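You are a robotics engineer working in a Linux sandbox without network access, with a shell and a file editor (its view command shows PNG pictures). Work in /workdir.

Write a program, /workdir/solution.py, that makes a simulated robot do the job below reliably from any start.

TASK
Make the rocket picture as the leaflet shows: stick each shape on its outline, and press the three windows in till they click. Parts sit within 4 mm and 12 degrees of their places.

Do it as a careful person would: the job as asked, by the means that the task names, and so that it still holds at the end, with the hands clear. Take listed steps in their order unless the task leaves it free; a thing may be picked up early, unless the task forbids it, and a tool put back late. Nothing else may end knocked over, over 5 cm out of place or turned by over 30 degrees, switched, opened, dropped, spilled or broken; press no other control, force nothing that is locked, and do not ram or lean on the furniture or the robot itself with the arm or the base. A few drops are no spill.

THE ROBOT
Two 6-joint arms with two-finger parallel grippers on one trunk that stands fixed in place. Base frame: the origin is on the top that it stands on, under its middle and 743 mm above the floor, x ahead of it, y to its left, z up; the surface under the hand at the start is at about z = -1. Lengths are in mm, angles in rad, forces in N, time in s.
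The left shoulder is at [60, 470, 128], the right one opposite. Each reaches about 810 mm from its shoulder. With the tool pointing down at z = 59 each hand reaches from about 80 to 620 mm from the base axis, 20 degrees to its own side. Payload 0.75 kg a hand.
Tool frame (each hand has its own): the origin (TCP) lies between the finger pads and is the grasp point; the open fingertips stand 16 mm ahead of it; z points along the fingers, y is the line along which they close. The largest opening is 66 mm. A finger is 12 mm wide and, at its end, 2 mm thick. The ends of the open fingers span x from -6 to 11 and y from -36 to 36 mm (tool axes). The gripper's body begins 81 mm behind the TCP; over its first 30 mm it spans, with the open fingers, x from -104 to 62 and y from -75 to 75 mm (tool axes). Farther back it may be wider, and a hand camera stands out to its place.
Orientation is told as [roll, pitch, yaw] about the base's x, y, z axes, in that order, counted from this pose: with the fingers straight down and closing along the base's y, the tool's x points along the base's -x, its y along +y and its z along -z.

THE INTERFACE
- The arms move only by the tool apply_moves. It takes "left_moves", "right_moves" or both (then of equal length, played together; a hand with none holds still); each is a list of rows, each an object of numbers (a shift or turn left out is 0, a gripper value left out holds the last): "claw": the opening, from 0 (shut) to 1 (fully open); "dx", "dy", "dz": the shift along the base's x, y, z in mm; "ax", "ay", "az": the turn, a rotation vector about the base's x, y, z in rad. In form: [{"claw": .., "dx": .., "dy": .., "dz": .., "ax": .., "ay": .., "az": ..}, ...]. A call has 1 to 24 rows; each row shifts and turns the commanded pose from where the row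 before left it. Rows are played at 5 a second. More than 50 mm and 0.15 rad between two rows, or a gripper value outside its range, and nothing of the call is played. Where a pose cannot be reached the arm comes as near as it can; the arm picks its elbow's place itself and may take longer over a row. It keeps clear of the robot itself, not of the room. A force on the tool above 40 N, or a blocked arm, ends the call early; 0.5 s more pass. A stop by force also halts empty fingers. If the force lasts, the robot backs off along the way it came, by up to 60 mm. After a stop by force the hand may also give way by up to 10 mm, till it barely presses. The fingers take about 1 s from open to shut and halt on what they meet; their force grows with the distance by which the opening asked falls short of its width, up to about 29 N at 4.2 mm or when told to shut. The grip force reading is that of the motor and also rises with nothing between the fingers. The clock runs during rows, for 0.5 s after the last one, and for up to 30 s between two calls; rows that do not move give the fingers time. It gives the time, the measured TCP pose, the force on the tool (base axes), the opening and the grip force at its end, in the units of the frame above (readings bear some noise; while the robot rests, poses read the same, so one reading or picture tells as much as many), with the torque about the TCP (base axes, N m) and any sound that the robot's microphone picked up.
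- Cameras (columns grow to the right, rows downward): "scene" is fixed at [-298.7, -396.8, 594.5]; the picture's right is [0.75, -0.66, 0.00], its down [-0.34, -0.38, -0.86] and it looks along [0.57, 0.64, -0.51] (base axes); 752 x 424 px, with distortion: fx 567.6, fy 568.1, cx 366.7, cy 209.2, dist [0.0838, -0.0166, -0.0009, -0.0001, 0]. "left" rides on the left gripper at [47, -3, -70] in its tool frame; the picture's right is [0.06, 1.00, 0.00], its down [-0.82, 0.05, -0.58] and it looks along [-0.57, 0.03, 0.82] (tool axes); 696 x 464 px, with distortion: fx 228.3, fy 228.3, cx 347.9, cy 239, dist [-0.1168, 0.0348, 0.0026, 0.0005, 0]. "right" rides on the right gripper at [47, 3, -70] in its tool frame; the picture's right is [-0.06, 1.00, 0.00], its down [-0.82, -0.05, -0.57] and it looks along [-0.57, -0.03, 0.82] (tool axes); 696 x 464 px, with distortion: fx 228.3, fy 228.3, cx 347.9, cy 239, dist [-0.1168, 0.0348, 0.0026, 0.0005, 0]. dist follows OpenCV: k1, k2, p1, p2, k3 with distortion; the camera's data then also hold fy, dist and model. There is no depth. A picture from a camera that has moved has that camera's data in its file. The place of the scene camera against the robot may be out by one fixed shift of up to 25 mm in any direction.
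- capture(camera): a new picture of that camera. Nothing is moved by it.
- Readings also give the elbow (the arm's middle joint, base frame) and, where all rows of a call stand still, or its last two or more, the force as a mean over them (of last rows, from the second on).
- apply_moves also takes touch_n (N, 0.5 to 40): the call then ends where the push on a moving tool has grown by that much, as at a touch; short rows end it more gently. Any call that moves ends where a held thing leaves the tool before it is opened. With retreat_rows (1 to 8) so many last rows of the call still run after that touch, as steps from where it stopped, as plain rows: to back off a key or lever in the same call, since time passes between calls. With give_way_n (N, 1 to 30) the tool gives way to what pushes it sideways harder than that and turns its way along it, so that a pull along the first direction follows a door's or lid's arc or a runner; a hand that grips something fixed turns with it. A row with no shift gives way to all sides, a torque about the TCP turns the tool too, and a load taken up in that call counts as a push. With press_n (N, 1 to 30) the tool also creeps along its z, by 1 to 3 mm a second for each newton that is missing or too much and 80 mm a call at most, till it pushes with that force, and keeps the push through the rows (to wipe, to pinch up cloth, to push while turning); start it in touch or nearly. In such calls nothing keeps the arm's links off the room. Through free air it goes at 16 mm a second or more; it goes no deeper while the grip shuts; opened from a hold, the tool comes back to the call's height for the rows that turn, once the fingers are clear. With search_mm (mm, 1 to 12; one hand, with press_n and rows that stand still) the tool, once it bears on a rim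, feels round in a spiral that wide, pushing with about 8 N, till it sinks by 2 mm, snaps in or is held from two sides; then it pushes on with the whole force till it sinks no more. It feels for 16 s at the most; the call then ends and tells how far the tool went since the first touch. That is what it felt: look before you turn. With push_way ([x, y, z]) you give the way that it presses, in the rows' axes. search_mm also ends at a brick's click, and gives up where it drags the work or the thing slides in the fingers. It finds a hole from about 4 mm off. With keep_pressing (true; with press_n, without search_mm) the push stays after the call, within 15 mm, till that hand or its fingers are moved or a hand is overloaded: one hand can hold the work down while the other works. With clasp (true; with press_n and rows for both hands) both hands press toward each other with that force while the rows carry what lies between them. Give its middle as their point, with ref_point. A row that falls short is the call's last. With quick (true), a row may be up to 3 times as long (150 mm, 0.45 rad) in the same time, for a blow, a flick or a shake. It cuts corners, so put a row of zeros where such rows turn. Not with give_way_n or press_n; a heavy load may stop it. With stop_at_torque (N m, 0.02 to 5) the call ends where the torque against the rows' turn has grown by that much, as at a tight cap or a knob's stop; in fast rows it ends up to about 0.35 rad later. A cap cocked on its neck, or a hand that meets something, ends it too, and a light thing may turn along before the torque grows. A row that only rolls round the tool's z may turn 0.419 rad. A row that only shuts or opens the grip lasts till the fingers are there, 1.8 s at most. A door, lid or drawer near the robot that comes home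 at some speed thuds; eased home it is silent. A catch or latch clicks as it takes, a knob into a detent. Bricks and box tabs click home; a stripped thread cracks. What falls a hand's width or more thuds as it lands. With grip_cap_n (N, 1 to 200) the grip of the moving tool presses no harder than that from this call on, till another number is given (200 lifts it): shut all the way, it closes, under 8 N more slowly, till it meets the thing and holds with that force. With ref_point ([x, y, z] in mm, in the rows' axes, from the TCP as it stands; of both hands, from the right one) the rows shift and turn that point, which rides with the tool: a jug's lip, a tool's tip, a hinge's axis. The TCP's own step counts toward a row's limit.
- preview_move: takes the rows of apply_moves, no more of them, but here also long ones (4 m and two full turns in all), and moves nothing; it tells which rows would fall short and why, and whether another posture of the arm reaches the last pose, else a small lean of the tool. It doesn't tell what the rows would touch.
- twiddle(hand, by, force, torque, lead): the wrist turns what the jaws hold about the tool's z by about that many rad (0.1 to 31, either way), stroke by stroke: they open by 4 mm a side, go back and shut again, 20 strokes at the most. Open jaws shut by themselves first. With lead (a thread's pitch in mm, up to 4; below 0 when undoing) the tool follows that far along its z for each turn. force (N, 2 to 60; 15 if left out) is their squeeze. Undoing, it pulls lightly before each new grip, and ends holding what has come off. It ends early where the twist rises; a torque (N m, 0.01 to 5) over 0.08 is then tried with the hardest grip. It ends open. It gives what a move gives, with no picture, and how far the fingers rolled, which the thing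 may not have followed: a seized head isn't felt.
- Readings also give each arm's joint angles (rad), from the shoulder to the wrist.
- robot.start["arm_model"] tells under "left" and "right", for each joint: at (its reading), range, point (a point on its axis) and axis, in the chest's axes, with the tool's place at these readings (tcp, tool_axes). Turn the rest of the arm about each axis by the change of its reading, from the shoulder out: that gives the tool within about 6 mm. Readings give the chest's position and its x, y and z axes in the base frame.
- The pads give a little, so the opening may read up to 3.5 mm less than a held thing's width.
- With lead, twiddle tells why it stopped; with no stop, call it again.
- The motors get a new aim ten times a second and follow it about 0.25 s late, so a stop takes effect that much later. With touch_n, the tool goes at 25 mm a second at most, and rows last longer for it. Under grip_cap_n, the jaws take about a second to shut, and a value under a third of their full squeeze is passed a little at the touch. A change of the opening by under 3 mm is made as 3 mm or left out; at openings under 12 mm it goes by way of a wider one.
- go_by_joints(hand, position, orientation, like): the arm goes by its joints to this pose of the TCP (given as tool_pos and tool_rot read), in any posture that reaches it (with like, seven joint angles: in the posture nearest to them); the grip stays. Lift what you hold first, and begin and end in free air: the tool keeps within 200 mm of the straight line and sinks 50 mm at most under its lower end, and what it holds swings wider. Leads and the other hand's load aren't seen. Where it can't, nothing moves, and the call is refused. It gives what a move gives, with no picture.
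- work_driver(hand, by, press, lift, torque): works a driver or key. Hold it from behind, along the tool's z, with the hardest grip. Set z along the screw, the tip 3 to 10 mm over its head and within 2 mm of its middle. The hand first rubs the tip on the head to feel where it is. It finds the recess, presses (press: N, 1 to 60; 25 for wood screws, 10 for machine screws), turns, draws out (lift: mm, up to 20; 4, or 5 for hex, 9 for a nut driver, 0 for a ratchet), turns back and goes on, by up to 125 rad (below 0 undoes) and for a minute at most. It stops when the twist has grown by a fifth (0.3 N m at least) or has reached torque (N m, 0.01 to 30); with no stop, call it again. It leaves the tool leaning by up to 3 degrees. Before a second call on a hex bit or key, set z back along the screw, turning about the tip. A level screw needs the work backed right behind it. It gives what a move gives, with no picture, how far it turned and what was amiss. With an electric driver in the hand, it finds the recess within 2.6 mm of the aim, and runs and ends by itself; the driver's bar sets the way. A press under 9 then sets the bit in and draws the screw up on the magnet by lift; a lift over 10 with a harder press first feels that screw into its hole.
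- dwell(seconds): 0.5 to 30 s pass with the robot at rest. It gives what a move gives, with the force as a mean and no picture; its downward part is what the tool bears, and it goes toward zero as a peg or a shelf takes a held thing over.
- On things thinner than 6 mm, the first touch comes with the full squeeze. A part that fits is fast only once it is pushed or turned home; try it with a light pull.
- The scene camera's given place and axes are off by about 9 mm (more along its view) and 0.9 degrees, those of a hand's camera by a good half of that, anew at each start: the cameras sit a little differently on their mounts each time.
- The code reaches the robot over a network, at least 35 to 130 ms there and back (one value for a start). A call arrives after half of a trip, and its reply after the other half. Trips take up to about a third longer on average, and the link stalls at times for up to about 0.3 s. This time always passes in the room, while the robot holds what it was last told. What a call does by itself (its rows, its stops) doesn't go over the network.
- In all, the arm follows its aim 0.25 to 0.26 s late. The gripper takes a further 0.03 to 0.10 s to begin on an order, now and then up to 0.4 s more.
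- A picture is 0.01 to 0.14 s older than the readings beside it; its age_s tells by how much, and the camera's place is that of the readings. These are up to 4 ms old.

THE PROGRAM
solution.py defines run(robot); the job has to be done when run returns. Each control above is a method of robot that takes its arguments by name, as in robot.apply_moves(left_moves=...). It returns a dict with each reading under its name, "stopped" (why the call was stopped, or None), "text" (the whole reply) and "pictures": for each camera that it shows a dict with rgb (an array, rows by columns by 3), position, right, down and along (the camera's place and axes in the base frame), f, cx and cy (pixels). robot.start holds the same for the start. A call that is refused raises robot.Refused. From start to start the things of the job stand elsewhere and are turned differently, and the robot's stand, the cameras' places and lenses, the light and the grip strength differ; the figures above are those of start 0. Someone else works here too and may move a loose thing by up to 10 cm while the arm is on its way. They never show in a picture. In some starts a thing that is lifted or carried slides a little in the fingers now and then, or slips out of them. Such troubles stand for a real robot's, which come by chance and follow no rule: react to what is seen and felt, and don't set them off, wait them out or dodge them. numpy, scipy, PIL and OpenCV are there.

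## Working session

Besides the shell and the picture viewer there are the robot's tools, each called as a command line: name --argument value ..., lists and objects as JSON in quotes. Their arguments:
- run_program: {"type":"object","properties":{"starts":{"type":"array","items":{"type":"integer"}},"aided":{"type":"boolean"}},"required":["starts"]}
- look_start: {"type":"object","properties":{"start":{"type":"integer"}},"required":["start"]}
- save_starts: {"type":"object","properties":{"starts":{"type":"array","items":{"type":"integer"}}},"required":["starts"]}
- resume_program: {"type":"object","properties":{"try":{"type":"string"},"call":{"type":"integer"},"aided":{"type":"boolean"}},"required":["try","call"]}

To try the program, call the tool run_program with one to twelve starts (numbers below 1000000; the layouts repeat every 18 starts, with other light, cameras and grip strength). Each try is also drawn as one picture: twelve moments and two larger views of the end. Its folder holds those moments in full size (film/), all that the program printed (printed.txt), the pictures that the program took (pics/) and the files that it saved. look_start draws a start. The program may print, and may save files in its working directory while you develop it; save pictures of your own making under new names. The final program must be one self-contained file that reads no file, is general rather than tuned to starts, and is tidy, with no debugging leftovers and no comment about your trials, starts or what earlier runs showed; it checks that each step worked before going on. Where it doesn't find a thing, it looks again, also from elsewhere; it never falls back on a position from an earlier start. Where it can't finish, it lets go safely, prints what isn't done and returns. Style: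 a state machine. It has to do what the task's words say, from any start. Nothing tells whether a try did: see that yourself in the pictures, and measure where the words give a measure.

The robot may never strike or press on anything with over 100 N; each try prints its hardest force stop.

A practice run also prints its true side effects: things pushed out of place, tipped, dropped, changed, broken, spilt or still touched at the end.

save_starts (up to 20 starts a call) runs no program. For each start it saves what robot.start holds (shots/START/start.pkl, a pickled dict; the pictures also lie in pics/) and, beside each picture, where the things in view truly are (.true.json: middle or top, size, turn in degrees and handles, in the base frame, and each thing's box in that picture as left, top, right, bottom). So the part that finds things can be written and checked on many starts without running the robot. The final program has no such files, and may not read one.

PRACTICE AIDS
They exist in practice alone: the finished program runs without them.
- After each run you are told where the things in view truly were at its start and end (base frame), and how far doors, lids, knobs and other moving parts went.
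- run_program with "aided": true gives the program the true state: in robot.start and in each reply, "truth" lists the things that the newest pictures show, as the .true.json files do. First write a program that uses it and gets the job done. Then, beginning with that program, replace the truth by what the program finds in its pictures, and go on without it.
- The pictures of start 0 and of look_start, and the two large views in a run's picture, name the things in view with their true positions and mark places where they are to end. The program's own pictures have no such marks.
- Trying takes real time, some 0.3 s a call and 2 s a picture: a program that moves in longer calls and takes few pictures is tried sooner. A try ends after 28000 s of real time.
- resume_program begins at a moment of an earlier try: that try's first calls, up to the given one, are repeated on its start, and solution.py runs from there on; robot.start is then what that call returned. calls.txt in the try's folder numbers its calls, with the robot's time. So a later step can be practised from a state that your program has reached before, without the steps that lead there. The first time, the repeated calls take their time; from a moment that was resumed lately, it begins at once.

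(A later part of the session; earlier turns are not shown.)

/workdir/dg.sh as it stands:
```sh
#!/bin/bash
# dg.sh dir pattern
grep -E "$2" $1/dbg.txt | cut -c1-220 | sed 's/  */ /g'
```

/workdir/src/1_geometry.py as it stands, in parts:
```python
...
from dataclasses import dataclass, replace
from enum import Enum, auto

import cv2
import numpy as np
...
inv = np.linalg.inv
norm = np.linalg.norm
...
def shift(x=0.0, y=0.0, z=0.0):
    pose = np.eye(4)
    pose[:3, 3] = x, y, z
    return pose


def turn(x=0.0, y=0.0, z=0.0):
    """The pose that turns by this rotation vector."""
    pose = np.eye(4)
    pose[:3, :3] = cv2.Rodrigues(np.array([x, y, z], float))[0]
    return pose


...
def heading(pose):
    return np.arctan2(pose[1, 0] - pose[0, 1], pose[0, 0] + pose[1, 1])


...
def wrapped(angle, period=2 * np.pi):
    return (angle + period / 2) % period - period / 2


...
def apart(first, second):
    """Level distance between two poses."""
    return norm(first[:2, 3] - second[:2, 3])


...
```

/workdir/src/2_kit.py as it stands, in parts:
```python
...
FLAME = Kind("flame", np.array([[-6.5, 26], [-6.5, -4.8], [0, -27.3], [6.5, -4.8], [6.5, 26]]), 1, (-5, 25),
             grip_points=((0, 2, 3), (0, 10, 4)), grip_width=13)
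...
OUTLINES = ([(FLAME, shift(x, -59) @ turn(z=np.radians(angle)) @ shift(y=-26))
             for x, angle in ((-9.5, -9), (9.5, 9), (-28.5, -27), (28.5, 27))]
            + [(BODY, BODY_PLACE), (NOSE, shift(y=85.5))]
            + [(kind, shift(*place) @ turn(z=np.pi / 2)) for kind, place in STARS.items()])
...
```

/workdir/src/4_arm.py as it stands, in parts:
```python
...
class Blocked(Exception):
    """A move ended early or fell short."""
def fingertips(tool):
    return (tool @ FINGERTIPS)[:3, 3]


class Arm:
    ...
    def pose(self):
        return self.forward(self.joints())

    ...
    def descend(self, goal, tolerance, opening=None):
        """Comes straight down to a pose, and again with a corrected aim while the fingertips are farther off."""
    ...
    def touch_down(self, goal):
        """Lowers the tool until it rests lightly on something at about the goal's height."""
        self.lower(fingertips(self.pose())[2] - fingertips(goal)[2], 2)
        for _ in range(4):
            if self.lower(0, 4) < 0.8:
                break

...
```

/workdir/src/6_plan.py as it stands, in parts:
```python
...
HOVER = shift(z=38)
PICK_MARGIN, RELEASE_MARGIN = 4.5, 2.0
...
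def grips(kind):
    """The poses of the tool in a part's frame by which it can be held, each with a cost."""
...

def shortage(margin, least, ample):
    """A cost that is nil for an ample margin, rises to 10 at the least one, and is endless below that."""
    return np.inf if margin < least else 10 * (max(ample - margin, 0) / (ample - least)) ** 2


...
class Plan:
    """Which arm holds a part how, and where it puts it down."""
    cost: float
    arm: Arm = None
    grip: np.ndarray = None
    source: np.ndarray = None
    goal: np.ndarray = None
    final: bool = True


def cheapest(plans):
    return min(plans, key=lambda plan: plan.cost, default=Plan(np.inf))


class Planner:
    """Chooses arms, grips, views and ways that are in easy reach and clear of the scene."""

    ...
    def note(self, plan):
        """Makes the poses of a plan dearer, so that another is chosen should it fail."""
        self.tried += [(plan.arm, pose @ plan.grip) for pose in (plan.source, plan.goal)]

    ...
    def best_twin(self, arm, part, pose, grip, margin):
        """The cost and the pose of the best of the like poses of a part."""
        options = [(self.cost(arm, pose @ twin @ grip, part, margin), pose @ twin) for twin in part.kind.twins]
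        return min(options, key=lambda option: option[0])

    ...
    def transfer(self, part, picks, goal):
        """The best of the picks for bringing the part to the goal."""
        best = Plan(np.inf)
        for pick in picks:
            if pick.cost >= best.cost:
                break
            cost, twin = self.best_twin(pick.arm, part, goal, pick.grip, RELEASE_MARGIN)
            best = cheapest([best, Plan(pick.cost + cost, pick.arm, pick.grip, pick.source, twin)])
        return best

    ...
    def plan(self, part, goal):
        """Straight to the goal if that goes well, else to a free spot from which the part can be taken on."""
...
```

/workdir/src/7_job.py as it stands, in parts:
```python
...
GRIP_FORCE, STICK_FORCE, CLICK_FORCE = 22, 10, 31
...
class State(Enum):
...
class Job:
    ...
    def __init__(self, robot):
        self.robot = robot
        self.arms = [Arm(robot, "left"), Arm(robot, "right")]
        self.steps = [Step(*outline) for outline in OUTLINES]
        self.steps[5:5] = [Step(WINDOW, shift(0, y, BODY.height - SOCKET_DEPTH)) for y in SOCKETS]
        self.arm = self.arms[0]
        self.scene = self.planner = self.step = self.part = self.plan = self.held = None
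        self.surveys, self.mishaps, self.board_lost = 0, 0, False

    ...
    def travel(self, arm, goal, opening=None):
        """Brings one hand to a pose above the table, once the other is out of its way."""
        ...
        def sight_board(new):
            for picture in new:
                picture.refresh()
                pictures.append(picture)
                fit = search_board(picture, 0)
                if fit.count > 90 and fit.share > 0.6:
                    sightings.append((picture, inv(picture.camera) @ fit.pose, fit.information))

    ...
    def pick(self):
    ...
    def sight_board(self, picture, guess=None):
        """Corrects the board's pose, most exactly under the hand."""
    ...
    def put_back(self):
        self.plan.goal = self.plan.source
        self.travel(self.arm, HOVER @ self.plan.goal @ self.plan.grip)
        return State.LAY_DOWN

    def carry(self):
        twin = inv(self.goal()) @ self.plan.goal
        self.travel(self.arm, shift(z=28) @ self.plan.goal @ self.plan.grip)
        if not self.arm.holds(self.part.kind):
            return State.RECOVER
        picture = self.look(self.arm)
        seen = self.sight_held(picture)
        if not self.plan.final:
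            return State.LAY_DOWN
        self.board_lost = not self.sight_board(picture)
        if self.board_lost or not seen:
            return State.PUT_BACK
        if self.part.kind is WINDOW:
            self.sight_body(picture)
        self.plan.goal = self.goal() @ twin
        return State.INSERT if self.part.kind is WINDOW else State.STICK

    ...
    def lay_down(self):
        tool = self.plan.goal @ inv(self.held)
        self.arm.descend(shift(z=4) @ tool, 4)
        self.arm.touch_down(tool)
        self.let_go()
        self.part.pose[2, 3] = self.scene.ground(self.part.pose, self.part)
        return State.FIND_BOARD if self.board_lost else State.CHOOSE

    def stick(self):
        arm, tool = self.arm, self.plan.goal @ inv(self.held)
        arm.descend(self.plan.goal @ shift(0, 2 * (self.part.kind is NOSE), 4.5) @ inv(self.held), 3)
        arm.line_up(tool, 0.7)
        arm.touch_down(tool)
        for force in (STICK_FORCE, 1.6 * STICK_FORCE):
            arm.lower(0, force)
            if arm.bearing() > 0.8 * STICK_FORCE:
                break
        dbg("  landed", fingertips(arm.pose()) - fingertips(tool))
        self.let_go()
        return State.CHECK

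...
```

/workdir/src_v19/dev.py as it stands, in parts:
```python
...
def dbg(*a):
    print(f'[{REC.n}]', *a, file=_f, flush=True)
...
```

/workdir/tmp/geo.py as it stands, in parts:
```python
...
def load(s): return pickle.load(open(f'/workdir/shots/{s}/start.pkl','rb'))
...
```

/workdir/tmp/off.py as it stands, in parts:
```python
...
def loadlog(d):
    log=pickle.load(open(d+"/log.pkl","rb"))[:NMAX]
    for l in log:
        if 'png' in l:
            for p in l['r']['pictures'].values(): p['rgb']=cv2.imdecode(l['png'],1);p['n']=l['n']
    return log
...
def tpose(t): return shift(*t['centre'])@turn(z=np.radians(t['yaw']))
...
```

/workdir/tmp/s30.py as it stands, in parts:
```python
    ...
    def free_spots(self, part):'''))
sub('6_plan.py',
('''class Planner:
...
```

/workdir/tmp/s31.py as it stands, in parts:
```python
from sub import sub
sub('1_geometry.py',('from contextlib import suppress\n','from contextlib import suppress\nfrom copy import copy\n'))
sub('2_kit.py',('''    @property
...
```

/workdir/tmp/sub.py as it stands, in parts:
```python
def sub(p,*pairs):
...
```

```bash
cd /workdir && grep -n "colour_masks\|def fit_guess\|def without" src/3_vision.py && sed -n '/def choose/,/def sight_held/p' src/7_job.py
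```

```text
75:    def without(self, parts):
345:def colour_masks(kind, rgb):
358:    votes = np.dstack([np.where(mask, 1, -1) * shown for mask in colour_masks(kind, rgb)]).astype(np.float32)
407:def fit_guess(picture, kind, guess):
    def choose(self):
        self.step = next((step for step in self.steps if step.part is None), None)
        if self.mishaps >= MOST_MISHAPS or self.step is not None and self.step.tries >= TRIES_PER_STEP:
            return State.WITHDRAW
        if self.step is None:
            return State.REVIEW
        self.step.tries += 1
        self.arm.anchor()
        in_the_way = self.scene.lying_on(self.step.kind, self.goal())
        parts = in_the_way or [part for part in self.scene.loose if part.kind is self.step.kind]
        if len(in_the_way) > 1 or any(part.kind is not self.step.kind for part in in_the_way):
            plans = {part: self.planner.put_aside(part) for part in parts}
        else:
            plans = {part: self.planner.plan(part, self.goal()) for part in parts}
        if cheapest(plans.values()).cost == np.inf:
            plans = {other: self.planner.put_aside(other) for part in parts for other in self.scene.neighbours(part)}
        dbg("  plans", [(round(float(plan.cost), 1), plan.final) for plan in plans.values()])
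        if cheapest(plans.values()).cost == np.inf:
            return State.SEARCH
        self.part, self.plan = min(plans.items(), key=lambda item: item[1].cost)
        self.planner.note(self.plan)
        return State.INSPECT

    def search(self):
        pictures = []
        swing = shift(30 * np.sin(2 * self.step.tries), 60 * np.cos(2 * self.step.tries))
        for arm in self.arms:
            views = self.table_views(arm, swing)
            self.travel(arm, views[0], FULL_OPENING)
            pictures += self.tour(arm, [*views, *self.board_views(arm, swing @ self.scene.board), arm.home])
        self.scene.take_stock(pictures, self.wanted())
        return State.CHOOSE

    def sight_part(self, arm, view):
        """Looks for the chosen part from a pose. Gives the picture if it shows the part."""
        self.travel(arm, view, FULL_OPENING)
        picture = self.look(arm)
        return picture if self.part in self.scene.update(picture, self.part.pose) else None

    def look_round(self):
        for height in (220, 330):
            if self.sight_part(*self.planner.overhead(self.part.pose, height)):
                self.part.pose[2, 3] = self.scene.ground(self.part.pose, self.part)
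                return State.CHOOSE
        return State.SEARCH

    def inspect(self):
        part, plan, rays = self.part, self.plan, []
        hover, middle = HOVER @ plan.source @ plan.grip, np.array([0, 0, part.kind.height / 2])
        for view in (self.planner.beside(plan.arm, hover, part), hover):
            picture = self.sight_part(plan.arm, view)
            if picture is None:
                return State.LOOK_ROUND
            if apart(part.pose, plan.source) > 12:
                return State.CHOOSE
            rays.append((picture.camera[:3, 3], part.pose[:3, 3] + middle))
        point, miss = crossing(rays)
        dbg("  crossing", point - middle - part.pose[:3, 3], round(miss, 2), round(point[2] - middle[2] - self.scene.ground(part.pose, part), 1))
        if miss > 1 or norm(point - rays[1][1]) > 10:
            return State.CHOOSE
        twist = wrapped(heading(part.pose) - heading(plan.source), 2 * np.pi / part.kind.symmetry)
        eye, by_size = rays[1]
        point = (point + by_size) / 2 + BLOOM * (by_size - eye) / (eye - by_size)[2]
        part.pose = plan.source = shift(*(point - middle)) @ turn(z=heading(plan.source) + twist)
        if abs(twist) > 0.3 or self.planner.cost(plan.arm, plan.source @ plan.grip, part, PICK_MARGIN) == np.inf:
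            return State.CHOOSE
        return State.PICK

    def pick(self):
        arm, kind = self.arm, self.part.kind
        opening = kind.grip_width + 2 * PICK_MARGIN
        arm.descend(self.plan.source @ self.plan.grip, 1.3 if kind is NOSE else 2, opening)
        arm.set_fingers(0, grip_cap_n=GRIP_FORCE)
        dbg("  grip", arm.read("opening"), arm.read("finger_force"), round(slant(self.plan.grip @ DOWN), 1))
        if arm.holds(kind):
            self.held = inv(arm.pose()) @ self.plan.source
            self.held[1, 3] = inv(self.plan.grip)[1, 3]
        else:
            arm.set_fingers(opening)
        arm.rise(HOVER[2, 3])
        return State.CHOOSE if self.held is None else State.CARRY

    def sight_held(self, picture):
```

```bash
cd /workdir/tmp && cat > s35.py <<'E'
from sub import sub
sub('6_plan.py',
('''def shortage(''','''def leans(kind):
    """The ways in which a part may tip as the fingers close, each with a cost. A narrow one lets the hand lean."""
    for angle in (0, 0.2, -0.2) if kind is FLAME else (0,):
        yield shift(z=abs(angle) * kind.grip_width / 2) @ turn(y=angle), 20 * abs(angle)


def shortage('''),
('''    source: np.ndarray = None
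    goal: np.ndarray = None
    final: bool = True
''','''    source: np.ndarray = None
    lean: np.ndarray = None
    goal: np.ndarray = None
    final: bool = True

    def tool_at_source(self):
        return self.source @ self.lean @ self.grip

    def tool_at_goal(self):
        return self.goal @ self.grip
'''),
('[(plan.arm, pose @ plan.grip) for pose in (plan.source, plan.goal)]','[(plan.arm, plan.tool_at_source()), (plan.arm, plan.tool_at_goal())]'),
('''        for arm in self.arms:
            for grip, extra in grips(part.kind):
                cost, source = self.best_twin(arm, part, pose, grip, PICK_MARGIN)
                plans.append(Plan(cost + extra, arm, grip, source))
''','''        for arm, (grip, grip_cost), (lean, lean_cost) in product(self.arms, grips(part.kind), leans(part.kind)):
            cost, source = self.best_twin(arm, part, pose, lean @ grip, PICK_MARGIN)
            plans.append(Plan(cost + grip_cost + lean_cost, arm, grip, source, lean))
'''),
('Plan(pick.cost + cost, pick.arm, pick.grip, pick.source, twin)','replace(pick, cost=pick.cost + cost, goal=twin)'))
sub('1_geometry.py',('from enum import Enum, auto\n','from enum import Enum, auto\nfrom itertools import product\n'))
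sub('7_job.py',
('HOVER @ plan.source @ plan.grip, np','HOVER @ plan.tool_at_source(), np'),
('plan.arm, plan.source @ plan.grip, part','plan.arm, plan.tool_at_source(), part'),
('arm.descend(self.plan.source @ self.plan.grip,','arm.descend(self.plan.tool_at_source(),'),
('inv(arm.pose()) @ self.plan.source\n','inv(arm.pose()) @ self.plan.source @ self.plan.lean\n'),
('''        self.plan.goal = self.plan.source
        self.travel(self.arm, HOVER @ self.plan.goal @ self.plan.grip)
''','''        self.plan.goal = self.plan.source @ self.plan.lean
        self.travel(self.arm, HOVER @ self.plan.tool_at_goal())
'''),
('shift(z=28) @ self.plan.goal @ self.plan.grip','shift(z=28) @ self.plan.tool_at_goal()'),
('self.surveys, self.mishaps, self.board_lost = 0, 0, False','self.surveys = self.mishaps = 0\n        self.after_laying = State.CHOOSE'),
('''        self.board_lost = not self.sight_board(picture)
        if self.board_lost or not seen:
            return State.PUT_BACK
''','''        if not self.sight_board(picture):
            self.after_laying = State.FIND_BOARD
            return State.PUT_BACK
        if not seen:
            return State.PUT_BACK
'''),
('return State.FIND_BOARD if self.board_lost else State.CHOOSE','return self.after_laying'),
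('''        self.step.tries += 1
''','''        self.step.tries += 1
        self.after_laying = State.CHOOSE
'''),
('''        arm.descend(self.plan.goal @ shift(0, 2 *''','''        self.after_laying = State.SEARCH
        arm.descend(self.plan.goal @ shift(0, 2 *'''),
('''        arm.touch_down(tool)
        for force in (STICK_FORCE''','''        arm.touch_down(tool)
        if fingertips(arm.pose())[2] > fingertips(tool)[2] + 5:
            raise Blocked("something lies on the outline")
        for force in (STICK_FORCE'''))
E
python3 s35.py; grep -h -A12 'STICK' ../runs/01[5-9]*/dbg.txt | grep landed | sed 's/.*\[//; s/\]//' | awk '{print $3}' | sort -n | awk '{a[NR]=$1} END{print NR, a[1], a[2], a[int(NR/2)], a[NR-1], a[NR]}'; cd ..; ./build.sh tmp/e22.py
```

```text
142 -3.35 -3.28 -0.74 2.18 2.59
```

run_program --starts '[26,31,32,33,34,35]' --aided true

```text
start 26: the program ran to its end; ended at 1077 s after 520 calls; force stops 0; side effects: none; picture: runs/023_start26/film.png
truly, at the start (base frame, mm): picture board middle [301.0, 129.0, -6.0], turned -86.0 degrees; rocket body middle [257.0, 271.0, -3.0], turned -84.0 degrees; nose cone middle [366.0, -73.0, -3.0], turned -91.0 degrees; flame shape middle [303.0, 371.0, -3.0], turned -114.0 degrees; flame shape middle [228.0, 473.0, -4.0], turned 174.0 degrees; flame shape middle [49.0, 156.0, -4.0], turned -84.0 degrees; flame shape middle [263.0, -92.0, -3.0], turned 55.0 degrees; star shape middle [270.0, -226.0, -4.0], turned 101.0 degrees; star shape middle [190.0, 354.0, -3.0], turned 92.0 degrees; star shape middle [143.0, -68.0, -4.0], turned -139.0 degrees; star shape middle [369.0, 301.0, -3.0], turned -68.0 degrees; window disc middle [234.0, -147.0, -1.0], turned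 175.0 degrees; window disc middle [360.0, -141.0, -1.0], turned -60.0 degrees; window disc middle [123.0, 273.0, -3.0], turned -109.0 degrees; leaflet middle [573.0, 148.0, 123.0], turned -83.0 degrees; letter tile middle [321.0, -274.0, 18.0], turned -86.0 degrees
truly, at the end (base frame, mm): picture board middle [297.0, 131.0, -6.0], turned -86.0 degrees; rocket body middle [305.0, 132.0, 1.0], turned -86.0 degrees; nose cone middle [381.0, 129.0, 1.0], turned 154.0 degrees; flame shape middle [212.0, 138.0, 1.0], turned -95.0 degrees; flame shape middle [218.0, 85.0, 1.0], turned -59.0 degrees; flame shape middle [212.0, 112.0, 1.0], turned -77.0 degrees; flame shape middle [212.0, 166.0, 1.0], turned -113.0 degrees; star shape middle [389.0, 207.0, 1.0], turned 58.0 degrees; star shape middle [366.0, 68.0, 1.0], turned 58.0 degrees; star shape middle [306.0, 202.0, 1.0], turned -87.0 degrees; star shape middle [280.0, 59.0, 1.0], turned -86.0 degrees; window disc middle [305.0, 132.0, 9.0], turned -152.0 degrees; window disc middle [343.0, 134.0, 9.0], turned -55.0 degrees; window disc middle [267.0, 129.0, 9.0], turned -104.0 degrees; letter tile middle [331.0, -398.0, 18.0], turned -86.0 degrees; letter tile middle [246.0, -404.0, 18.0], turned -86.0 degrees
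JUDGE 13/13 r0.4/0 n2.3/0 f0.8/0 f0.2/0 f1.5/0 f0.6/0 s0.6/0 s0.7/0 s0.3/1 s0.7/0 w0.4/15 w0.2/15 w0.1/15

start 31: the program ran to its end; ended at 1020 s after 475 calls; force stops 0; side effects: none; picture: runs/023_start31/film.png
truly, at the start (base frame, mm): picture board middle [349.0, 56.0, -2.0], turned -89.0 degrees; rocket body middle [348.0, 249.0, 1.0], turned 26.0 degrees; nose cone middle [172.0, -147.0, -1.0], turned -81.0 degrees; flame shape middle [140.0, 186.0, -1.0], turned 44.0 degrees; flame shape middle [461.0, 268.0, 1.0], turned 145.0 degrees; flame shape middle [304.0, -307.0, -1.0], turned -11.0 degrees; flame shape middle [97.0, -31.0, -1.0], turned 82.0 degrees; star shape middle [411.0, -149.0, 1.0], turned 105.0 degrees; star shape middle [327.0, 371.0, -1.0], turned 146.0 degrees; star shape middle [263.0, -147.0, 1.0], turned 132.0 degrees; star shape middle [436.0, 348.0, 1.0], turned -91.0 degrees; window disc middle [175.0, 77.0, 1.0], turned 109.0 degrees; window disc middle [356.0, -154.0, 2.0], turned -155.0 degrees; window disc middle [431.0, -300.0, 1.0], turned -104.0 degrees; leaflet middle [611.0, 63.0, 127.0], turned -89.0 degrees; letter tile middle [337.0, -368.0, 21.0], turned -90.0 degrees
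truly, at the end (base frame, mm): picture board middle [343.0, 54.0, -2.0], turned -89.0 degrees; rocket body middle [347.0, 53.0, 5.0], turned 89.0 degrees; nose cone middle [423.0, 62.0, 5.0], turned 30.0 degrees; flame shape middle [259.0, 65.0, 5.0], turned -98.0 degrees; flame shape middle [261.0, 94.0, 5.0], turned -116.0 degrees; flame shape middle [257.0, 41.0, 5.0], turned -81.0 degrees; flame shape middle [261.0, 11.0, 5.0], turned -62.0 degrees; star shape middle [438.0, 122.0, 5.0], turned 54.0 degrees; star shape middle [407.0, -15.0, 5.0], turned 127.0 degrees; star shape middle [353.0, 122.0, 5.0], turned -162.0 degrees; star shape middle [321.0, -16.0, 5.0], turned -89.0 degrees; window disc middle [309.0, 53.0, 12.0], turned 109.0 degrees; window disc middle [347.0, 53.0, 12.0], turned -153.0 degrees; window disc middle [385.0, 52.0, 12.0], turned -2.0 degrees; letter tile middle [337.0, -430.0, 21.0], turned -90.0 degrees; letter tile middle [337.0, -368.0, 21.0], turned -90.0 degrees
JUDGE 9/13 r4.2/2!! n1.6/1 f1.4/0 f1.4/0 f2.6/1 f1.4/0 s2.8/1 s2.0/0 s1.4/1 s1.1/0 w4.0/14!! w4.2/14!! w4.9/14!!

start 32: the program ran to its end; ended at 1008 s after 482 calls; force stops 0; side effects: none; picture: runs/023_start32/film.png
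truly, at the start (base frame, mm): picture board middle [326.0, 66.0, -2.0], turned -94.0 degrees; rocket body middle [338.0, 256.0, 1.0], turned -81.0 degrees; nose cone middle [215.0, -231.0, 1.0], turned 59.0 degrees; flame shape middle [47.0, 241.0, 0.0], turned -25.0 degrees; flame shape middle [435.0, 211.0, 1.0], turned 13.0 degrees; flame shape middle [119.0, -64.0, 0.0], turned -62.0 degrees; flame shape middle [76.0, 148.0, 0.0], turned -52.0 degrees; star shape middle [305.0, -149.0, 1.0], turned -16.0 degrees; star shape middle [227.0, 270.0, 1.0], turned -43.0 degrees; star shape middle [188.0, -159.0, 1.0], turned -15.0 degrees; star shape middle [109.0, 58.0, 0.0], turned 106.0 degrees; window disc middle [280.0, -274.0, 1.0], turned -97.0 degrees; window disc middle [221.0, -56.0, 3.0], turned -61.0 degrees; window disc middle [296.0, -97.0, 3.0], turned -23.0 degrees; leaflet middle [576.0, 25.0, 127.0], turned -92.0 degrees; letter tile middle [281.0, -331.0, 22.0], turned -93.0 degrees
truly, at the end (base frame, mm): picture board middle [321.0, 68.0, -2.0], turned -94.0 degrees; rocket body middle [329.0, 67.0, 5.0], turned -94.0 degrees; nose cone middle [416.0, 61.0, 5.0], turned -94.0 degrees; flame shape middle [238.0, 87.0, 5.0], turned -103.0 degrees; flame shape middle [237.0, 34.0, 5.0], turned -67.0 degrees; flame shape middle [242.0, 113.0, 5.0], turned -121.0 degrees; flame shape middle [235.0, 59.0, 5.0], turned -85.0 degrees; star shape middle [421.0, 130.0, 5.0], turned 49.0 degrees; star shape middle [381.0, -3.0, 5.0], turned -22.0 degrees; star shape middle [336.0, 138.0, 5.0], turned 49.0 degrees; star shape middle [294.0, 2.0, 5.0], turned -23.0 degrees; window disc middle [367.0, 64.0, 13.0], turned 111.0 degrees; window disc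 middle [291.0, 69.0, 13.0], turned -67.0 degrees; window disc middle [329.0, 67.0, 13.0], turned -28.0 degrees; letter tile middle [362.0, -428.0, 22.0], turned -93.0 degrees; letter tile middle [275.0, -455.0, 22.0], turned -93.0 degrees
JUDGE 13/13 r0.4/0 n2.0/0 f0.7/0 f0.9/0 f0.9/0 f1.5/0 s1.2/1 s1.8/0 s0.5/1 s1.2/1 w0.8/15 w1.1/15 w0.4/15

start 33: the program ran to its end; ended at 933 s after 458 calls; force stops 0; side effects: none; picture: runs/023_start33/film.png
truly, at the start (base frame, mm): picture board middle [319.0, 42.0, -4.0], turned -76.0 degrees; rocket body middle [333.0, 231.0, -1.0], turned -51.0 degrees; nose cone middle [398.0, -119.0, -1.0], turned -163.0 degrees; flame shape middle [162.0, 277.0, -1.0], turned 57.0 degrees; flame shape middle [225.0, 455.0, -3.0], turned -23.0 degrees; flame shape middle [115.0, -82.0, -3.0], turned 126.0 degrees; flame shape middle [98.0, 35.0, -3.0], turned 94.0 degrees; star shape middle [315.0, -105.0, -1.0], turned 8.0 degrees; star shape middle [233.0, 322.0, -1.0], turned -133.0 degrees; star shape middle [166.0, -133.0, -3.0], turned -51.0 degrees; star shape middle [87.0, 238.0, -3.0], turned -20.0 degrees; window disc middle [265.0, -228.0, 0.0], turned -156.0 degrees; window disc middle [253.0, -145.0, 0.0], turned -77.0 degrees; window disc middle [319.0, -218.0, 0.0], turned -1.0 degrees; leaflet middle [597.0, 111.0, 125.0], turned -79.0 degrees; letter tile middle [380.0, -319.0, 19.0], turned -80.0 degrees
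truly, at the end (base frame, mm): picture board middle [315.0, 41.0, -4.0], turned -76.0 degrees; rocket body middle [322.0, 42.0, 3.0], turned -75.0 degrees; nose cone middle [393.0, 65.0, 3.0], turned 44.0 degrees; flame shape middle [230.0, 33.0, 3.0], turned -85.0 degrees; flame shape middle [246.0, -19.0, 3.0], turned -49.0 degrees; flame shape middle [236.0, 7.0, 3.0], turned -67.0 degrees; flame shape middle [224.0, 59.0, 3.0], turned -103.0 degrees; star shape middle [315.0, -105.0, -1.0], turned 8.0 degrees; star shape middle [233.0, 322.0, -1.0], turned -133.0 degrees; star shape middle [166.0, -133.0, -3.0], turned -51.0 degrees; star shape middle [104.0, 350.0, -2.0], turned -67.0 degrees; window disc middle [322.0, 42.0, 10.0], turned -22.0 degrees; window disc middle [285.0, 32.0, 10.0], turned -27.0 degrees; window disc middle [359.0, 51.0, 10.0], turned 44.0 degrees; letter tile middle [318.0, -456.0, 19.0], turned -80.0 degrees; letter tile middle [307.0, -395.0, 19.0], turned -80.0 degrees
Stopped in CARRY: stopped in row 3 (left hand): the held thing left the tool; the commanded pose is now the measured one
Stopped in INSPECT: out of reach
Stopped in INSPECT: out of reach
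Stopped in INSPECT: out of reach
Stopped in INSPECT: out of reach
Stopped in INSPECT: out of reach
Stopped in INSPECT: out of reach
Stopped in INSPECT: out of reach
Stopped in INSPECT: out of reach
Stopped in INSPECT: out of reach
Not done: pink star, green star, blue star, gold star
JUDGE 9/13 r1.2/1 n2.3/0 f0.8/0 f1.4/0 f0.4/0 f2.0/0 s74.4/12!! s225.4/15!! s176.2/25!! s315.3/9!! w1.2/14 w2.0/14 w1.3/14

start 34: the program ran to its end; ended at 1110 s after 522 calls; force stops 0; side effects: none; picture: runs/023_start34/film.png
truly, at the start (base frame, mm): picture board middle [288.0, 66.0, 3.0], turned -77.0 degrees; rocket body middle [-15.0, 268.0, 5.0], turned -12.0 degrees; nose cone middle [373.0, -106.0, 6.0], turned -154.0 degrees; flame shape middle [186.0, 277.0, 6.0], turned -145.0 degrees; flame shape middle [294.0, 280.0, 6.0], turned 51.0 degrees; flame shape middle [37.0, 129.0, 5.0], turned 56.0 degrees; flame shape middle [92.0, -97.0, 5.0], turned -116.0 degrees; star shape middle [342.0, -192.0, 6.0], turned -130.0 degrees; star shape middle [190.0, 184.0, 6.0], turned -39.0 degrees; star shape middle [236.0, -137.0, 6.0], turned -178.0 degrees; star shape middle [124.0, 283.0, 6.0], turned -161.0 degrees; window disc middle [392.0, -277.0, 6.0], turned -58.0 degrees; window disc middle [477.0, -169.0, 8.0], turned 70.0 degrees; window disc middle [73.0, 10.0, 6.0], turned -6.0 degrees; leaflet middle [561.0, 132.0, 133.0], turned -77.0 degrees; letter tile middle [285.0, -348.0, 27.0], turned -77.0 degrees
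truly, at the end (base frame, mm): picture board middle [286.0, 67.0, 3.0], turned -77.0 degrees; rocket body middle [292.0, 68.0, 10.0], turned 104.0 degrees; nose cone middle [367.0, 79.0, 10.0], turned 164.0 degrees; flame shape middle [200.0, 62.0, 10.0], turned -85.0 degrees; flame shape middle [207.0, 33.0, 10.0], turned -68.0 degrees; flame shape middle [195.0, 86.0, 10.0], turned -104.0 degrees; flame shape middle [216.0, 9.0, 10.0], turned -50.0 degrees; star shape middle [365.0, 158.0, 10.0], turned -4.0 degrees; star shape middle [366.0, 18.0, 10.0], turned -5.0 degrees; star shape middle [280.0, 138.0, 10.0], turned 142.0 degrees; star shape middle [280.0, -8.0, 10.0], turned -149.0 degrees; window disc middle [256.0, 58.0, 18.0], turned -167.0 degrees; window disc middle [292.0, 68.0, 18.0], turned 173.0 degrees; window disc middle [329.0, 77.0, 18.0], turned -124.0 degrees; letter tile middle [299.0, -408.0, 27.0], turned -77.0 degrees; letter tile middle [313.0, -468.0, 27.0], turned -77.0 degrees
JUDGE 13/13 r2.0/1 n0.3/1 f0.9/1 f1.8/0 f2.6/0 f1.0/0 s1.6/1 s0.7/0 s1.7/3 s0.7/0 w2.4/15 w2.0/15 w1.9/15

start 35: the program ran to its end; ended at 1131 s after 551 calls; force stops 0; side effects: none; picture: runs/023_start35/film.png
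truly, at the start (base frame, mm): picture board middle [336.0, 72.0, 1.0], turned -86.0 degrees; rocket body middle [307.0, 287.0, 4.0], turned 16.0 degrees; nose cone middle [454.0, -116.0, 4.0], turned 123.0 degrees; flame shape middle [179.0, 279.0, 4.0], turned -173.0 degrees; flame shape middle [396.0, 411.0, 4.0], turned 2.0 degrees; flame shape middle [289.0, -152.0, 4.0], turned 39.0 degrees; flame shape middle [128.0, -184.0, 3.0], turned 165.0 degrees; star shape middle [372.0, -89.0, 4.0], turned 163.0 degrees; star shape middle [312.0, 430.0, 3.0], turned -51.0 degrees; star shape middle [326.0, -237.0, 4.0], turned 31.0 degrees; star shape middle [205.0, 430.0, 3.0], turned 0.0 degrees; window disc middle [93.0, 57.0, 4.0], turned 123.0 degrees; window disc middle [134.0, 129.0, 4.0], turned -134.0 degrees; window disc middle [415.0, -198.0, 6.0], turned -21.0 degrees; letter tile middle [273.0, -337.0, 25.0], turned -86.0 degrees; letter tile middle [358.0, -330.0, 25.0], turned -86.0 degrees
truly, at the end (base frame, mm): picture board middle [331.0, 73.0, 1.0], turned -82.0 degrees; rocket body middle [336.0, 75.0, 8.0], turned 96.0 degrees; nose cone middle [414.0, 77.0, 8.0], turned 158.0 degrees; flame shape middle [245.0, 81.0, 8.0], turned -97.0 degrees; flame shape middle [244.0, 102.0, 8.0], turned -109.0 degrees; flame shape middle [248.0, 54.0, 8.0], turned -77.0 degrees; flame shape middle [255.0, 22.0, 8.0], turned -55.0 degrees; star shape middle [418.0, 154.0, 8.0], turned -155.0 degrees; star shape middle [409.0, 14.0, 8.0], turned -82.0 degrees; star shape middle [332.0, 142.0, 8.0], turned 135.0 degrees; star shape middle [316.0, 2.0, 8.0], turned 62.0 degrees; window disc middle [336.0, 75.0, 16.0], turned 44.0 degrees; window disc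 middle [298.0, 71.0, 16.0], turned -99.0 degrees; window disc middle [374.0, 78.0, 16.0], turned 43.0 degrees; letter tile middle [283.0, -460.0, 25.0], turned -86.0 degrees; letter tile middle [367.0, -454.0, 25.0], turned -86.0 degrees
Stopped in STICK: stopped in row 6 (left hand): the held thing left the tool; the commanded pose is now the measured one
Stopped in INSPECT: out of reach
JUDGE 11/13 r3.1/2 n1.4/0 f6.4/6!! f0.5/0 f6.3/4!! f0.4/0 s2.1/1 s1.8/0 s0.7/1 s1.0/0 w3.1/15 w3.9/15 w2.9/15
```

```bash
cd /workdir && ./dg.sh runs/023_start31 '.' | awk '/INSPECT body/{f=1} /INSPECT window/{f=0} f' | grep -E 'plans|board|placed|held|landed|grip|TICK|lower'; ./dg.sh runs/023_start31 '.' | awk '/REVIEW/{f=1} f'; echo; ./dg.sh runs/023_start35 'placed|TICK|!!|REVIEW|STICK|INSERT|PUT_BACK|LOOK_R|SEARCH|LAY' | cut -c1-100 | paste -sd'|' | cut -c1-4200
```

```text
[161] grip 53.1 20.1 0.0
[164] held [-0.01 -0.31 0.01 0.15 -0.14 0.07] 137 0.98 53.1
[164] board [-0.22 0.59 -0.1 -0.05 0.08 -0.07] 143 1.0
[164] STICK body
[167] lower 5.5 2 [-1.25 0.14 2.64] [-1.27 0.41 -5.59]
[168] lower 0 4 [ 0.96 -1.74 5.67] [ 0.01 0.13 -0.19]
[169] lower 0 10 [-1.65 2.18 12.4 ] [-0.03 0.05 -0.19]
[169] landed [ 0.11 -0.57 -0.48]
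[170] lower 0 0 [-0.22 0.43 3.51] [ 0.1 -0. 0.1]
[174] board [ 0.09 -0.09 0.07 -0.04 0.07 -0.05] 203 1.0
[174] placed [ 4.57 -0.81 0.05] 0.0 154 1.0 0.0 body
[175] plans [(0.8, True)]
[181] grip 53.1 17.8 0.0
[184] held [-0.08 0.29 -0.16 0.1 -0.04 0.1 ] 139 0.95 53.1
[184] board [-2.7 0.32 0.1 0. 0.01 -0.21] 5 0.04
[184] board [-2.33 2.45 0.1 0.02 0.01 -2.53] 8 0.06
[187] lower 3.1 2 [-1.05 2.26 2.3 ] [-0.45 0.16 -2.68]
[188] lower 0 4 [-2.07 2.58 4.1 ] [ 0.3 -0.03 -0.91]
[189] lower 0 4 [-1.96 2.95 3.81] [0. 0. 0.]
[190] lower 0 0 [ 2.1 -2.42 -0.34] [ 0.55 -0.53 0.3 ]
[194] board [-2.6 -0.03 0.82 -0.07 0.02 -0.21] 363 0.91
[195] plans [(0.9, True)]
[202] grip 53.1 18.0 0.0
[205] held [ 0.27 0.02 -0.08 -0.13 0.15 0.23] 105 0.76 53.1
[205] board [ 0.85 -0.7 -0.27 -0.46 0.02 0.13] 122 0.88
[205] STICK body
[210] lower 4.8 2 [-0.53 1.61 3.06] [-0.66 0.8 -4.49]
[211] lower 0 4 [-1.51 2.11 3.27] [-0.01 0.03 -0.1 ]
[212] lower 0 10 [-0.91 2.25 12.34] [-0.13 0.26 -1.2 ]
[212] landed [-0.12 0.47 -1.01]
[213] lower 0 0 [-0.43 -0.05 0.82] [ 0. -0. 0.2]
[217] board [-0.06 -0.19 0.19 -0.46 0.01 0.02] 143 0.92
[217] placed [-0.1 -0.93 -0.11] 0.4 154 1.0 0.01 body
[217] TICK_OFF body
[218] plans [(2.4, True), (2.4, True), (0.0, True)]
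[468] REVIEW None
[472] travel [-0.77 0.11 0.47 -0.05 0.3 0.03]
[473] board [-1.05 -1.01 1.53 -0.01 0.04 -0.02] 156 0.98
[473] placed [ 1.11 -0.44 0.01] 0.8 49 0.92 0.0 flame
[473] placed [-1.26 -2.95 0.02] 0.0 44 0.83 0.0 flame
[473] placed [-0.69 -0.95 0.01] 0.5 47 0.89 0.0 flame
[473] placed [ 1.21 -2.5 0.01] 0.0 53 1.0 0.0 flame
[473] placed [-0.51 -0.15 -0.02] 0.9 57 0.83 0.0 nose
[473] placed [0.43 0.01 0. ] 0.7 46 0.92 0.0 pink star
[473] placed [-0.95 0.11 -0. ] 0.6 50 1.0 0.0 green star
[473] placed [-1.15 -0.33 -0. ] 0.7 44 0.88 0.0 blue star
[473] placed [-0.29 -2.23 -0.01] 0.4 48 1.0 0.0 gold star
[473] WITHDRAW None
[474] travel [-1.15 0.09 -0.82 -0.01 0.28 0.11]
[474] real 845 cpu 52

[43] STICK flame|[52] placed [-1.88 -1.59 -0.05] 0.5 53 1.0 0.0 flame|[62] STICK flame|[73] placed [-0.45 -1.79 0.05] 0.1 53 1.0 0.0 flame|[73] TICK_OFF flame|[88] STICK flame|[102] placed [-0.14 0.15 -0.02] 0.2 48 0.91 0.0 flame|[102] TICK_OFF flame|[115] STICK flame|[128] placed [4.27 0.33 0. ] 0.6 48 0.91 0.0 flame|[144] STICK flame|[153] placed [-0.29 -0.74 -0.01] 0.9 53 0.98 0.0 flame|[153] TICK_OFF flame|[167] STICK flame|[176] placed [ 0.07 -0.39 0.05] 0.1 53 0.91 0.0 flame|[176] TICK_OFF flame|[190] STICK body|[200] placed [ 3.56 -1.14 0.31] 0.1 137 0.89 0.0 body|[211] STICK body|[220] placed [-0.05 -1.52 0.38] 0.2 154 1.0 0.0 body|[220] TICK_OFF body|[231] INSERT window|[245] placed [-0.65 -0.49 -0. ] 0.0 45 0.75 0.0 window|[252] TICK_OFF window|[262] INSERT window|[270] placed [ 0.12 0.19 -0.03] 0.0 39 0.81 0.0 window|[278] TICK_OFF window|[290] INSERT window|[302] placed [ 0.07 -0.27 0.01] 0.0 61 0.92 0.0 window|[312] TICK_OFF window|[326] LAY_DOWN nose|[345] STICK nose|[357] placed [ 3.04 0.71 -0.05] 0.2 76 0.76 0.0 nose|[369] STICK nose|[383] placed [ 1.66 1.48 -0.07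] 0.6 89 0.89 0.0 nose|[383] TICK_OFF nose|[394] STICK pink star|[399] !! stopped stopped in row 6 (left hand): the held thing left the tool; the commanded pose is n|[401] PUT_BACK pink star|[403] LAY_DOWN pink star|[409] SEARCH pink star|[443] !! stopped out of reach|[455] STICK pink star|[468] placed [ 0.94 -0.05 1.88] 0.3 50 1.0 0.19 pink star|[468] TICK_OFF pink star|[482] STICK green star|[498] placed [-1.16 -0.74 0.01] 0.7 66 0.93 0.0 green star|[498] TICK_OFF green star|[512] STICK blue star|[525] placed [ 0.31 -1.68 0.03] 0.7 56 0.88 0.0 blue star|[525] TICK_OFF blue star|[535] STICK gold star|[547] placed [-1.55 0.61 -0. ] 0.4 67 0.99 0.0 gold star|[547] TICK_OFF gold star|[547] REVIEW None|[549] placed [-0.85 -1.29 -0. ] 4.8 24 0.45 0.0 flame|[549] placed [ 1.35 0.13 -0. ] 1.6 26 0.49 0.0 flame|[549] placed [ 0.09 -1.96 0.02] 0.2 53 1.0 0.0 flame|[549] placed [ 0.17 -1.88 0.01] 1.3 37 0.7 0.0 flame|[549] placed [ 1.81 2.27 -0.02] 0.6 74 0.99 0.0 nose|[549] placed [ 0.85 -0.9 0. ] 0.5 41 0.85 0.0 pink star|[549] placed [ 0.37 -0.52 -0. ] 0.6 50 1.0 0.0 green star|[549] placed [ 0.82 -2.44 0. ] 0.4 41 0.84 0.0 blue star|[549] placed [-1.15 1.56 -0. ] 0.5 46 0.96 0.0 gold star
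```

```bash
cd /workdir && ./dg.sh runs/023_start33 '.' | awk '/INSPECT pink/{f=1} f' | head -48 | cut -c1-190
```

```text
[357] INSPECT pink star
[359] travel [-0.22 1.64 -1.43 0.29 0.14 -0.07]
[360] seen pink star [-0.35 -0.09 -0.45 0.31 -0.12 0.21] 0.87
[361] travel [ 0.41 1.05 -0.11 0.43 0.18 -0.19]
[362] seen pink star [ 0.11 -0.21 -0.02 -0.16 0.03 -0.07] 0.8
[362] crossing [-0.08 0.17 0.36] 0.08 -0.2
[362] PICK pink star
[363] descend [-0.5 0.87 -0.71]
[364] grip 30.8 21.6 0.0
[365] CARRY pink star
[366] >> {'stopped': 'stopped in row 3 (left hand): the held thing left the tool; the commanded pose is now the measured one', 'stopped in row 3 (left hand)': 'the held thing left the tool; 
[366] !! stopped stopped in row 3 (left hand): the held thing left the tool; the commanded pose is now the measured one
[366] RECOVER pink star
[368] LOOK_ROUND pink star
[369] travel [ 0.87 -1.53 0.8 -0.24 -0.24 -0.12]
[371] travel [ 0.24 -0.15 1.24 -0.18 -0.21 0.25]
[372] seen blue star [ 0.97 1.01 -0.58 0.09 -0.24 -0.29] 0.78
[372] SEARCH pink star
[373] travel [ 0.02 -0.71 -1.33 0.1 -0.06 0.05]
[389] travel [ 0.57 1.1 2.05 0.14 -0.3 -0.02]
[403] CHOOSE pink star
[404] plans [(7.3, True)]
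[404] INSPECT pink star
[407] travel [ 0.71 -0.12 -0.36 -0.05 -0. 0.02]
[408] seen pink star [ 0.46 -0.72 0.14 -0.07 -0.2 -1.39] 0.92
[408] seen blue star [ 0.79 -1.85 -0.57 -0.04 -0.39 -0.17] 0.76
[409] travel [-0.96 3.19 -1.06 0.52 -0.01 0.05]
[410] seen pink star [-0.29 -0.07 1.05 0.05 0.02 -0.39] 0.94
[410] crossing [ 0.14 0.07 -0.72] 0.14 0.4
[410] PICK pink star
[411] descend [-0.31 0.34 0.64]
[412] grip 21.3 20.5 0.4
[414] CHOOSE pink star
[415] plans [(7.6, True)]
[415] INSPECT pink star
[416] travel [ 1.17 -0.05 0.54 -0.06 -0.05 -0.03]
[417] seen blue star [ 0.11 0.26 -0.05 0.01 -0.33 0.09] 0.77
[417] seen pink star [ 3.17 -7.71 -0.02 0.1 -0.13 -159.51] 0.88
[418] travel [-0.98 2.2 -1.04 0.54 0.19 0.23]
[419] seen pink star [-0.53 -0.14 0.87 -0.01 -0.05 -1. ] 0.95
[419] crossing [ 0.22 0.19 -0.98] 0.26 0.1
[419] CHOOSE pink star
[420] plans [(13.1, True)]
[420] INSPECT pink star
[421] >> {'left hand out of reach, approached as far as the arm can': "row 4 (row 4: the arm would meet the robot's body; short by 9.0 mm and 0.07 rad)"}
[421] !! stopped out of reach
[421] RECOVER pink star
[423] CHOOSE pink star
```

```bash
cd /workdir/tmp && cat > rel.py <<'E'
import sys;from off import *
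d=sys.argv[1];log=pickle.load(open(d+'/log.pkl','rb'));last={}
ST=[(int(l[1:l.index(']')]),l.split('] ')[1].strip()) for l in open(d+'/dbg.txt') if l.startswith('[') and l.split('] ')[1][:2].isupper()]
for l in log:
    T=l['r'].get('truth') or []
    b=[t for t in T if 'board' in t['name']]
    if l['call']!='capture' or not b: continue
    B=tpose(b[0]);o=''
    for t in T:
        if t['name'][0] not in 'snfr':continue
        r=inv(B)@tpose(t)@shift(y={'s': -1.81, 'n': -7.75}.get(t['name'][0], 0))
        k=min(range(10),key=lambda k:apart(OUTLINES[k][1],r));kind,pl=OUTLINES[k]
        if apart(pl,r)>12 or r[2,3]>9: continue
        v=np.r_[(r-pl)[:2,3],np.degrees(wrapped(heading(r)-heading(pl)+(np.pi/2 if kind.symmetry==5 else 0),2*np.pi/kind.symmetry))]
        if k in last and norm(v-last[k])>2: o+=f' {kind.name}{k} {last[k].round(1)}->{v.round(1)}'
        if k not in last or norm(v-last[k])>2: last[k]=v
    if o:print(l['n'],[s for n,s in ST if n<l['n']][-1],b[0]['centre'][:2],b[0]['yaw'],o)
E
for s in 31 35 26 32 33 34; do echo $s; timeout 100 python3 rel.py ../runs/023_start$s; done
```

```text
31
128 CHECK flame [348.0, 55.0] -89.0  flame2 [ 4.8 -1.2 -0. ]->[-0.2 -1.1 -0. ]
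184 CARRY body [348.0, 59.0] -88.0  flame3 [1.3 0.4 1. ]->[-0.2 -1.3  0. ]
217 CHECK body [348.0, 57.0] -89.0  body4 [ 5.1 -0.1  0. ]->[ 0.1 -1.   0. ]
308 CHECK window [345.0, 55.0] -89.0  flame2 [-0.2 -1.1 -0. ]->[-1.1  0.9 -0. ]
359 CHECK nose [343.0, 56.0] -89.0  flame3 [-0.2 -1.3  0. ]->[1.3 0.4 0. ]
369 CARRY nose [343.0, 55.0] -89.0  body4 [ 0.1 -1.   0. ]->[ 2.1 -2.  -1. ]
384 CHECK nose [343.0, 55.0] -89.0  nose5 [ 3.1 -0.6  0. ]->[-0.8 -0.6 -1. ]
446 CHECK blue star [344.0, 54.0] -89.0  body4 [ 2.1 -2.  -1. ]->[ 1.1 -4.  -1. ]
35
102 CHECK flame [336.0, 73.0] -86.0  flame0 [-1.5 -1.5  0. ]->[ 0.5 -1.6  0. ]
128 CHECK flame [336.0, 72.0] -86.0  flame0 [ 0.5 -1.6  0. ]->[ 0.5 -1.6 -2. ]
153 CHECK flame [336.0, 74.0] -86.0  flame2 [ 3.3 -2.5 -1. ]->[-0.5 -0.2  0. ]
220 CHECK body [336.0, 72.0] -86.0  body4 [ 3.6 -0.2  0. ]->[-0.5 -0.9  0. ]
245 CHECK window [335.0, 72.0] -86.0  flame0 [ 0.5 -1.6 -2. ]->[-0.3  0.4 -2. ] flame1 [ 0.5 -1.5  0. ]->[-0.4  0.6 -1. ]
383 CHECK nose [331.0, 73.0] -86.0  nose5 [3.1 0.9 0. ]->[ 1.1  1.1 -1. ]
412 SEARCH pink star [333.0, 72.0] -82.0  body4 [-0.5 -0.9  0. ]->[-0.3 -2.9 -3. ] flame0 [-0.3  0.4 -2. ]->[-6.3  0.6 -6. ] flame1 [-0.4  0.6 -1. ]->[-6.4 -1.1 -4. ]
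26
120 CHECK flame [299.0, 128.0] -86.0  flame2 [ 2.9 -0.9 -1. ]->[-0.5 -0.2  1. ]
246 CHECK body [301.0, 129.0] -86.0  body4 [ 3.5 -1.2  0. ]->[-1.5 -0.9  0. ]
407 CHECK nose [298.0, 130.0] -86.0  nose5 [3.1 0.9 0. ]->[ 0.1  1.2 -1. ]
32
120 CHECK flame [326.0, 67.0] -94.0  flame2 [ 2.1 -1.7 -1. ]->[-0.1  1.1  0. ]
174 CARRY body [325.0, 67.0] -95.0  flame3 [-1.5 -0.3  0. ]->[-0.1  1.4  1. ] flame1 [ 0.4 -0.6  0. ]->[1.8 0.7 1. ]
185 CHECK body [325.0, 67.0] -94.0  body4 [ 4.5 -0.7 -1. ]->[ 0.4  0.1 -1. ]
359 CHECK nose [322.0, 67.0] -94.0  nose5 [2.5 4.3 0. ]->[ 0.2  2.  -1. ] flame3 [-0.1  1.4  1. ]->[-1.5 -0.3  0. ] flame1 [1.8 0.7 1. ]->[ 0.4 -0.6  0. ]
478 CHECK gold star [321.0, 68.0] -94.0  gold star9 [ 0.4 -3.1  1. ]->[ 0.3 -1.1 -1. ] green star7 [-1.  -1.8  0. ]->[ 0.2 -0.5 -1. ]
33
135 CHECK flame [319.0, 40.0] -76.0  flame2 [ 3.5 -3.5  0. ]->[-1.1 -1.3  0. ]
200 CHECK body [319.0, 40.0] -76.0  body4 [ 2.7 -1.4  0. ]->[ 0.7 -1.   0. ]
296 CHECK window [317.0, 41.0] -76.0  flame1 [-1.9 -0.7  0. ]->[ 0.3 -0.2  0. ] flame2 [-1.1 -1.3  0. ]->[ 0.8 -1.8  0. ]
34
116 CHECK flame [287.0, 65.0] -77.0  flame2 [ 3.5 -1.7  0. ]->[ 0.6 -1.   0. ]
188 CHECK body [287.0, 65.0] -77.0  body4 [ 3.5 -1.6  0. ]->[ 0.4 -1.9  0. ]
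356 CHECK nose [285.0, 67.0] -77.0  nose5 [2.7 3.4 0. ]->[-0.2 -0.   0. ]
467 CHECK gold star [286.0, 66.0] -76.0  gold star9 [ 2.5 -3.  -1. ]->[-0.2  1.3  0. ]
505 CARRY flame [286.0, 67.0] -77.0  gold star9 [-0.2  1.3  0. ]->[-1.9  0.1  1. ]
514 CHECK flame [286.0, 67.0] -77.0  flame3 [ 0.8 -2.2 -1. ]->[0.5 0.9 0. ]
```

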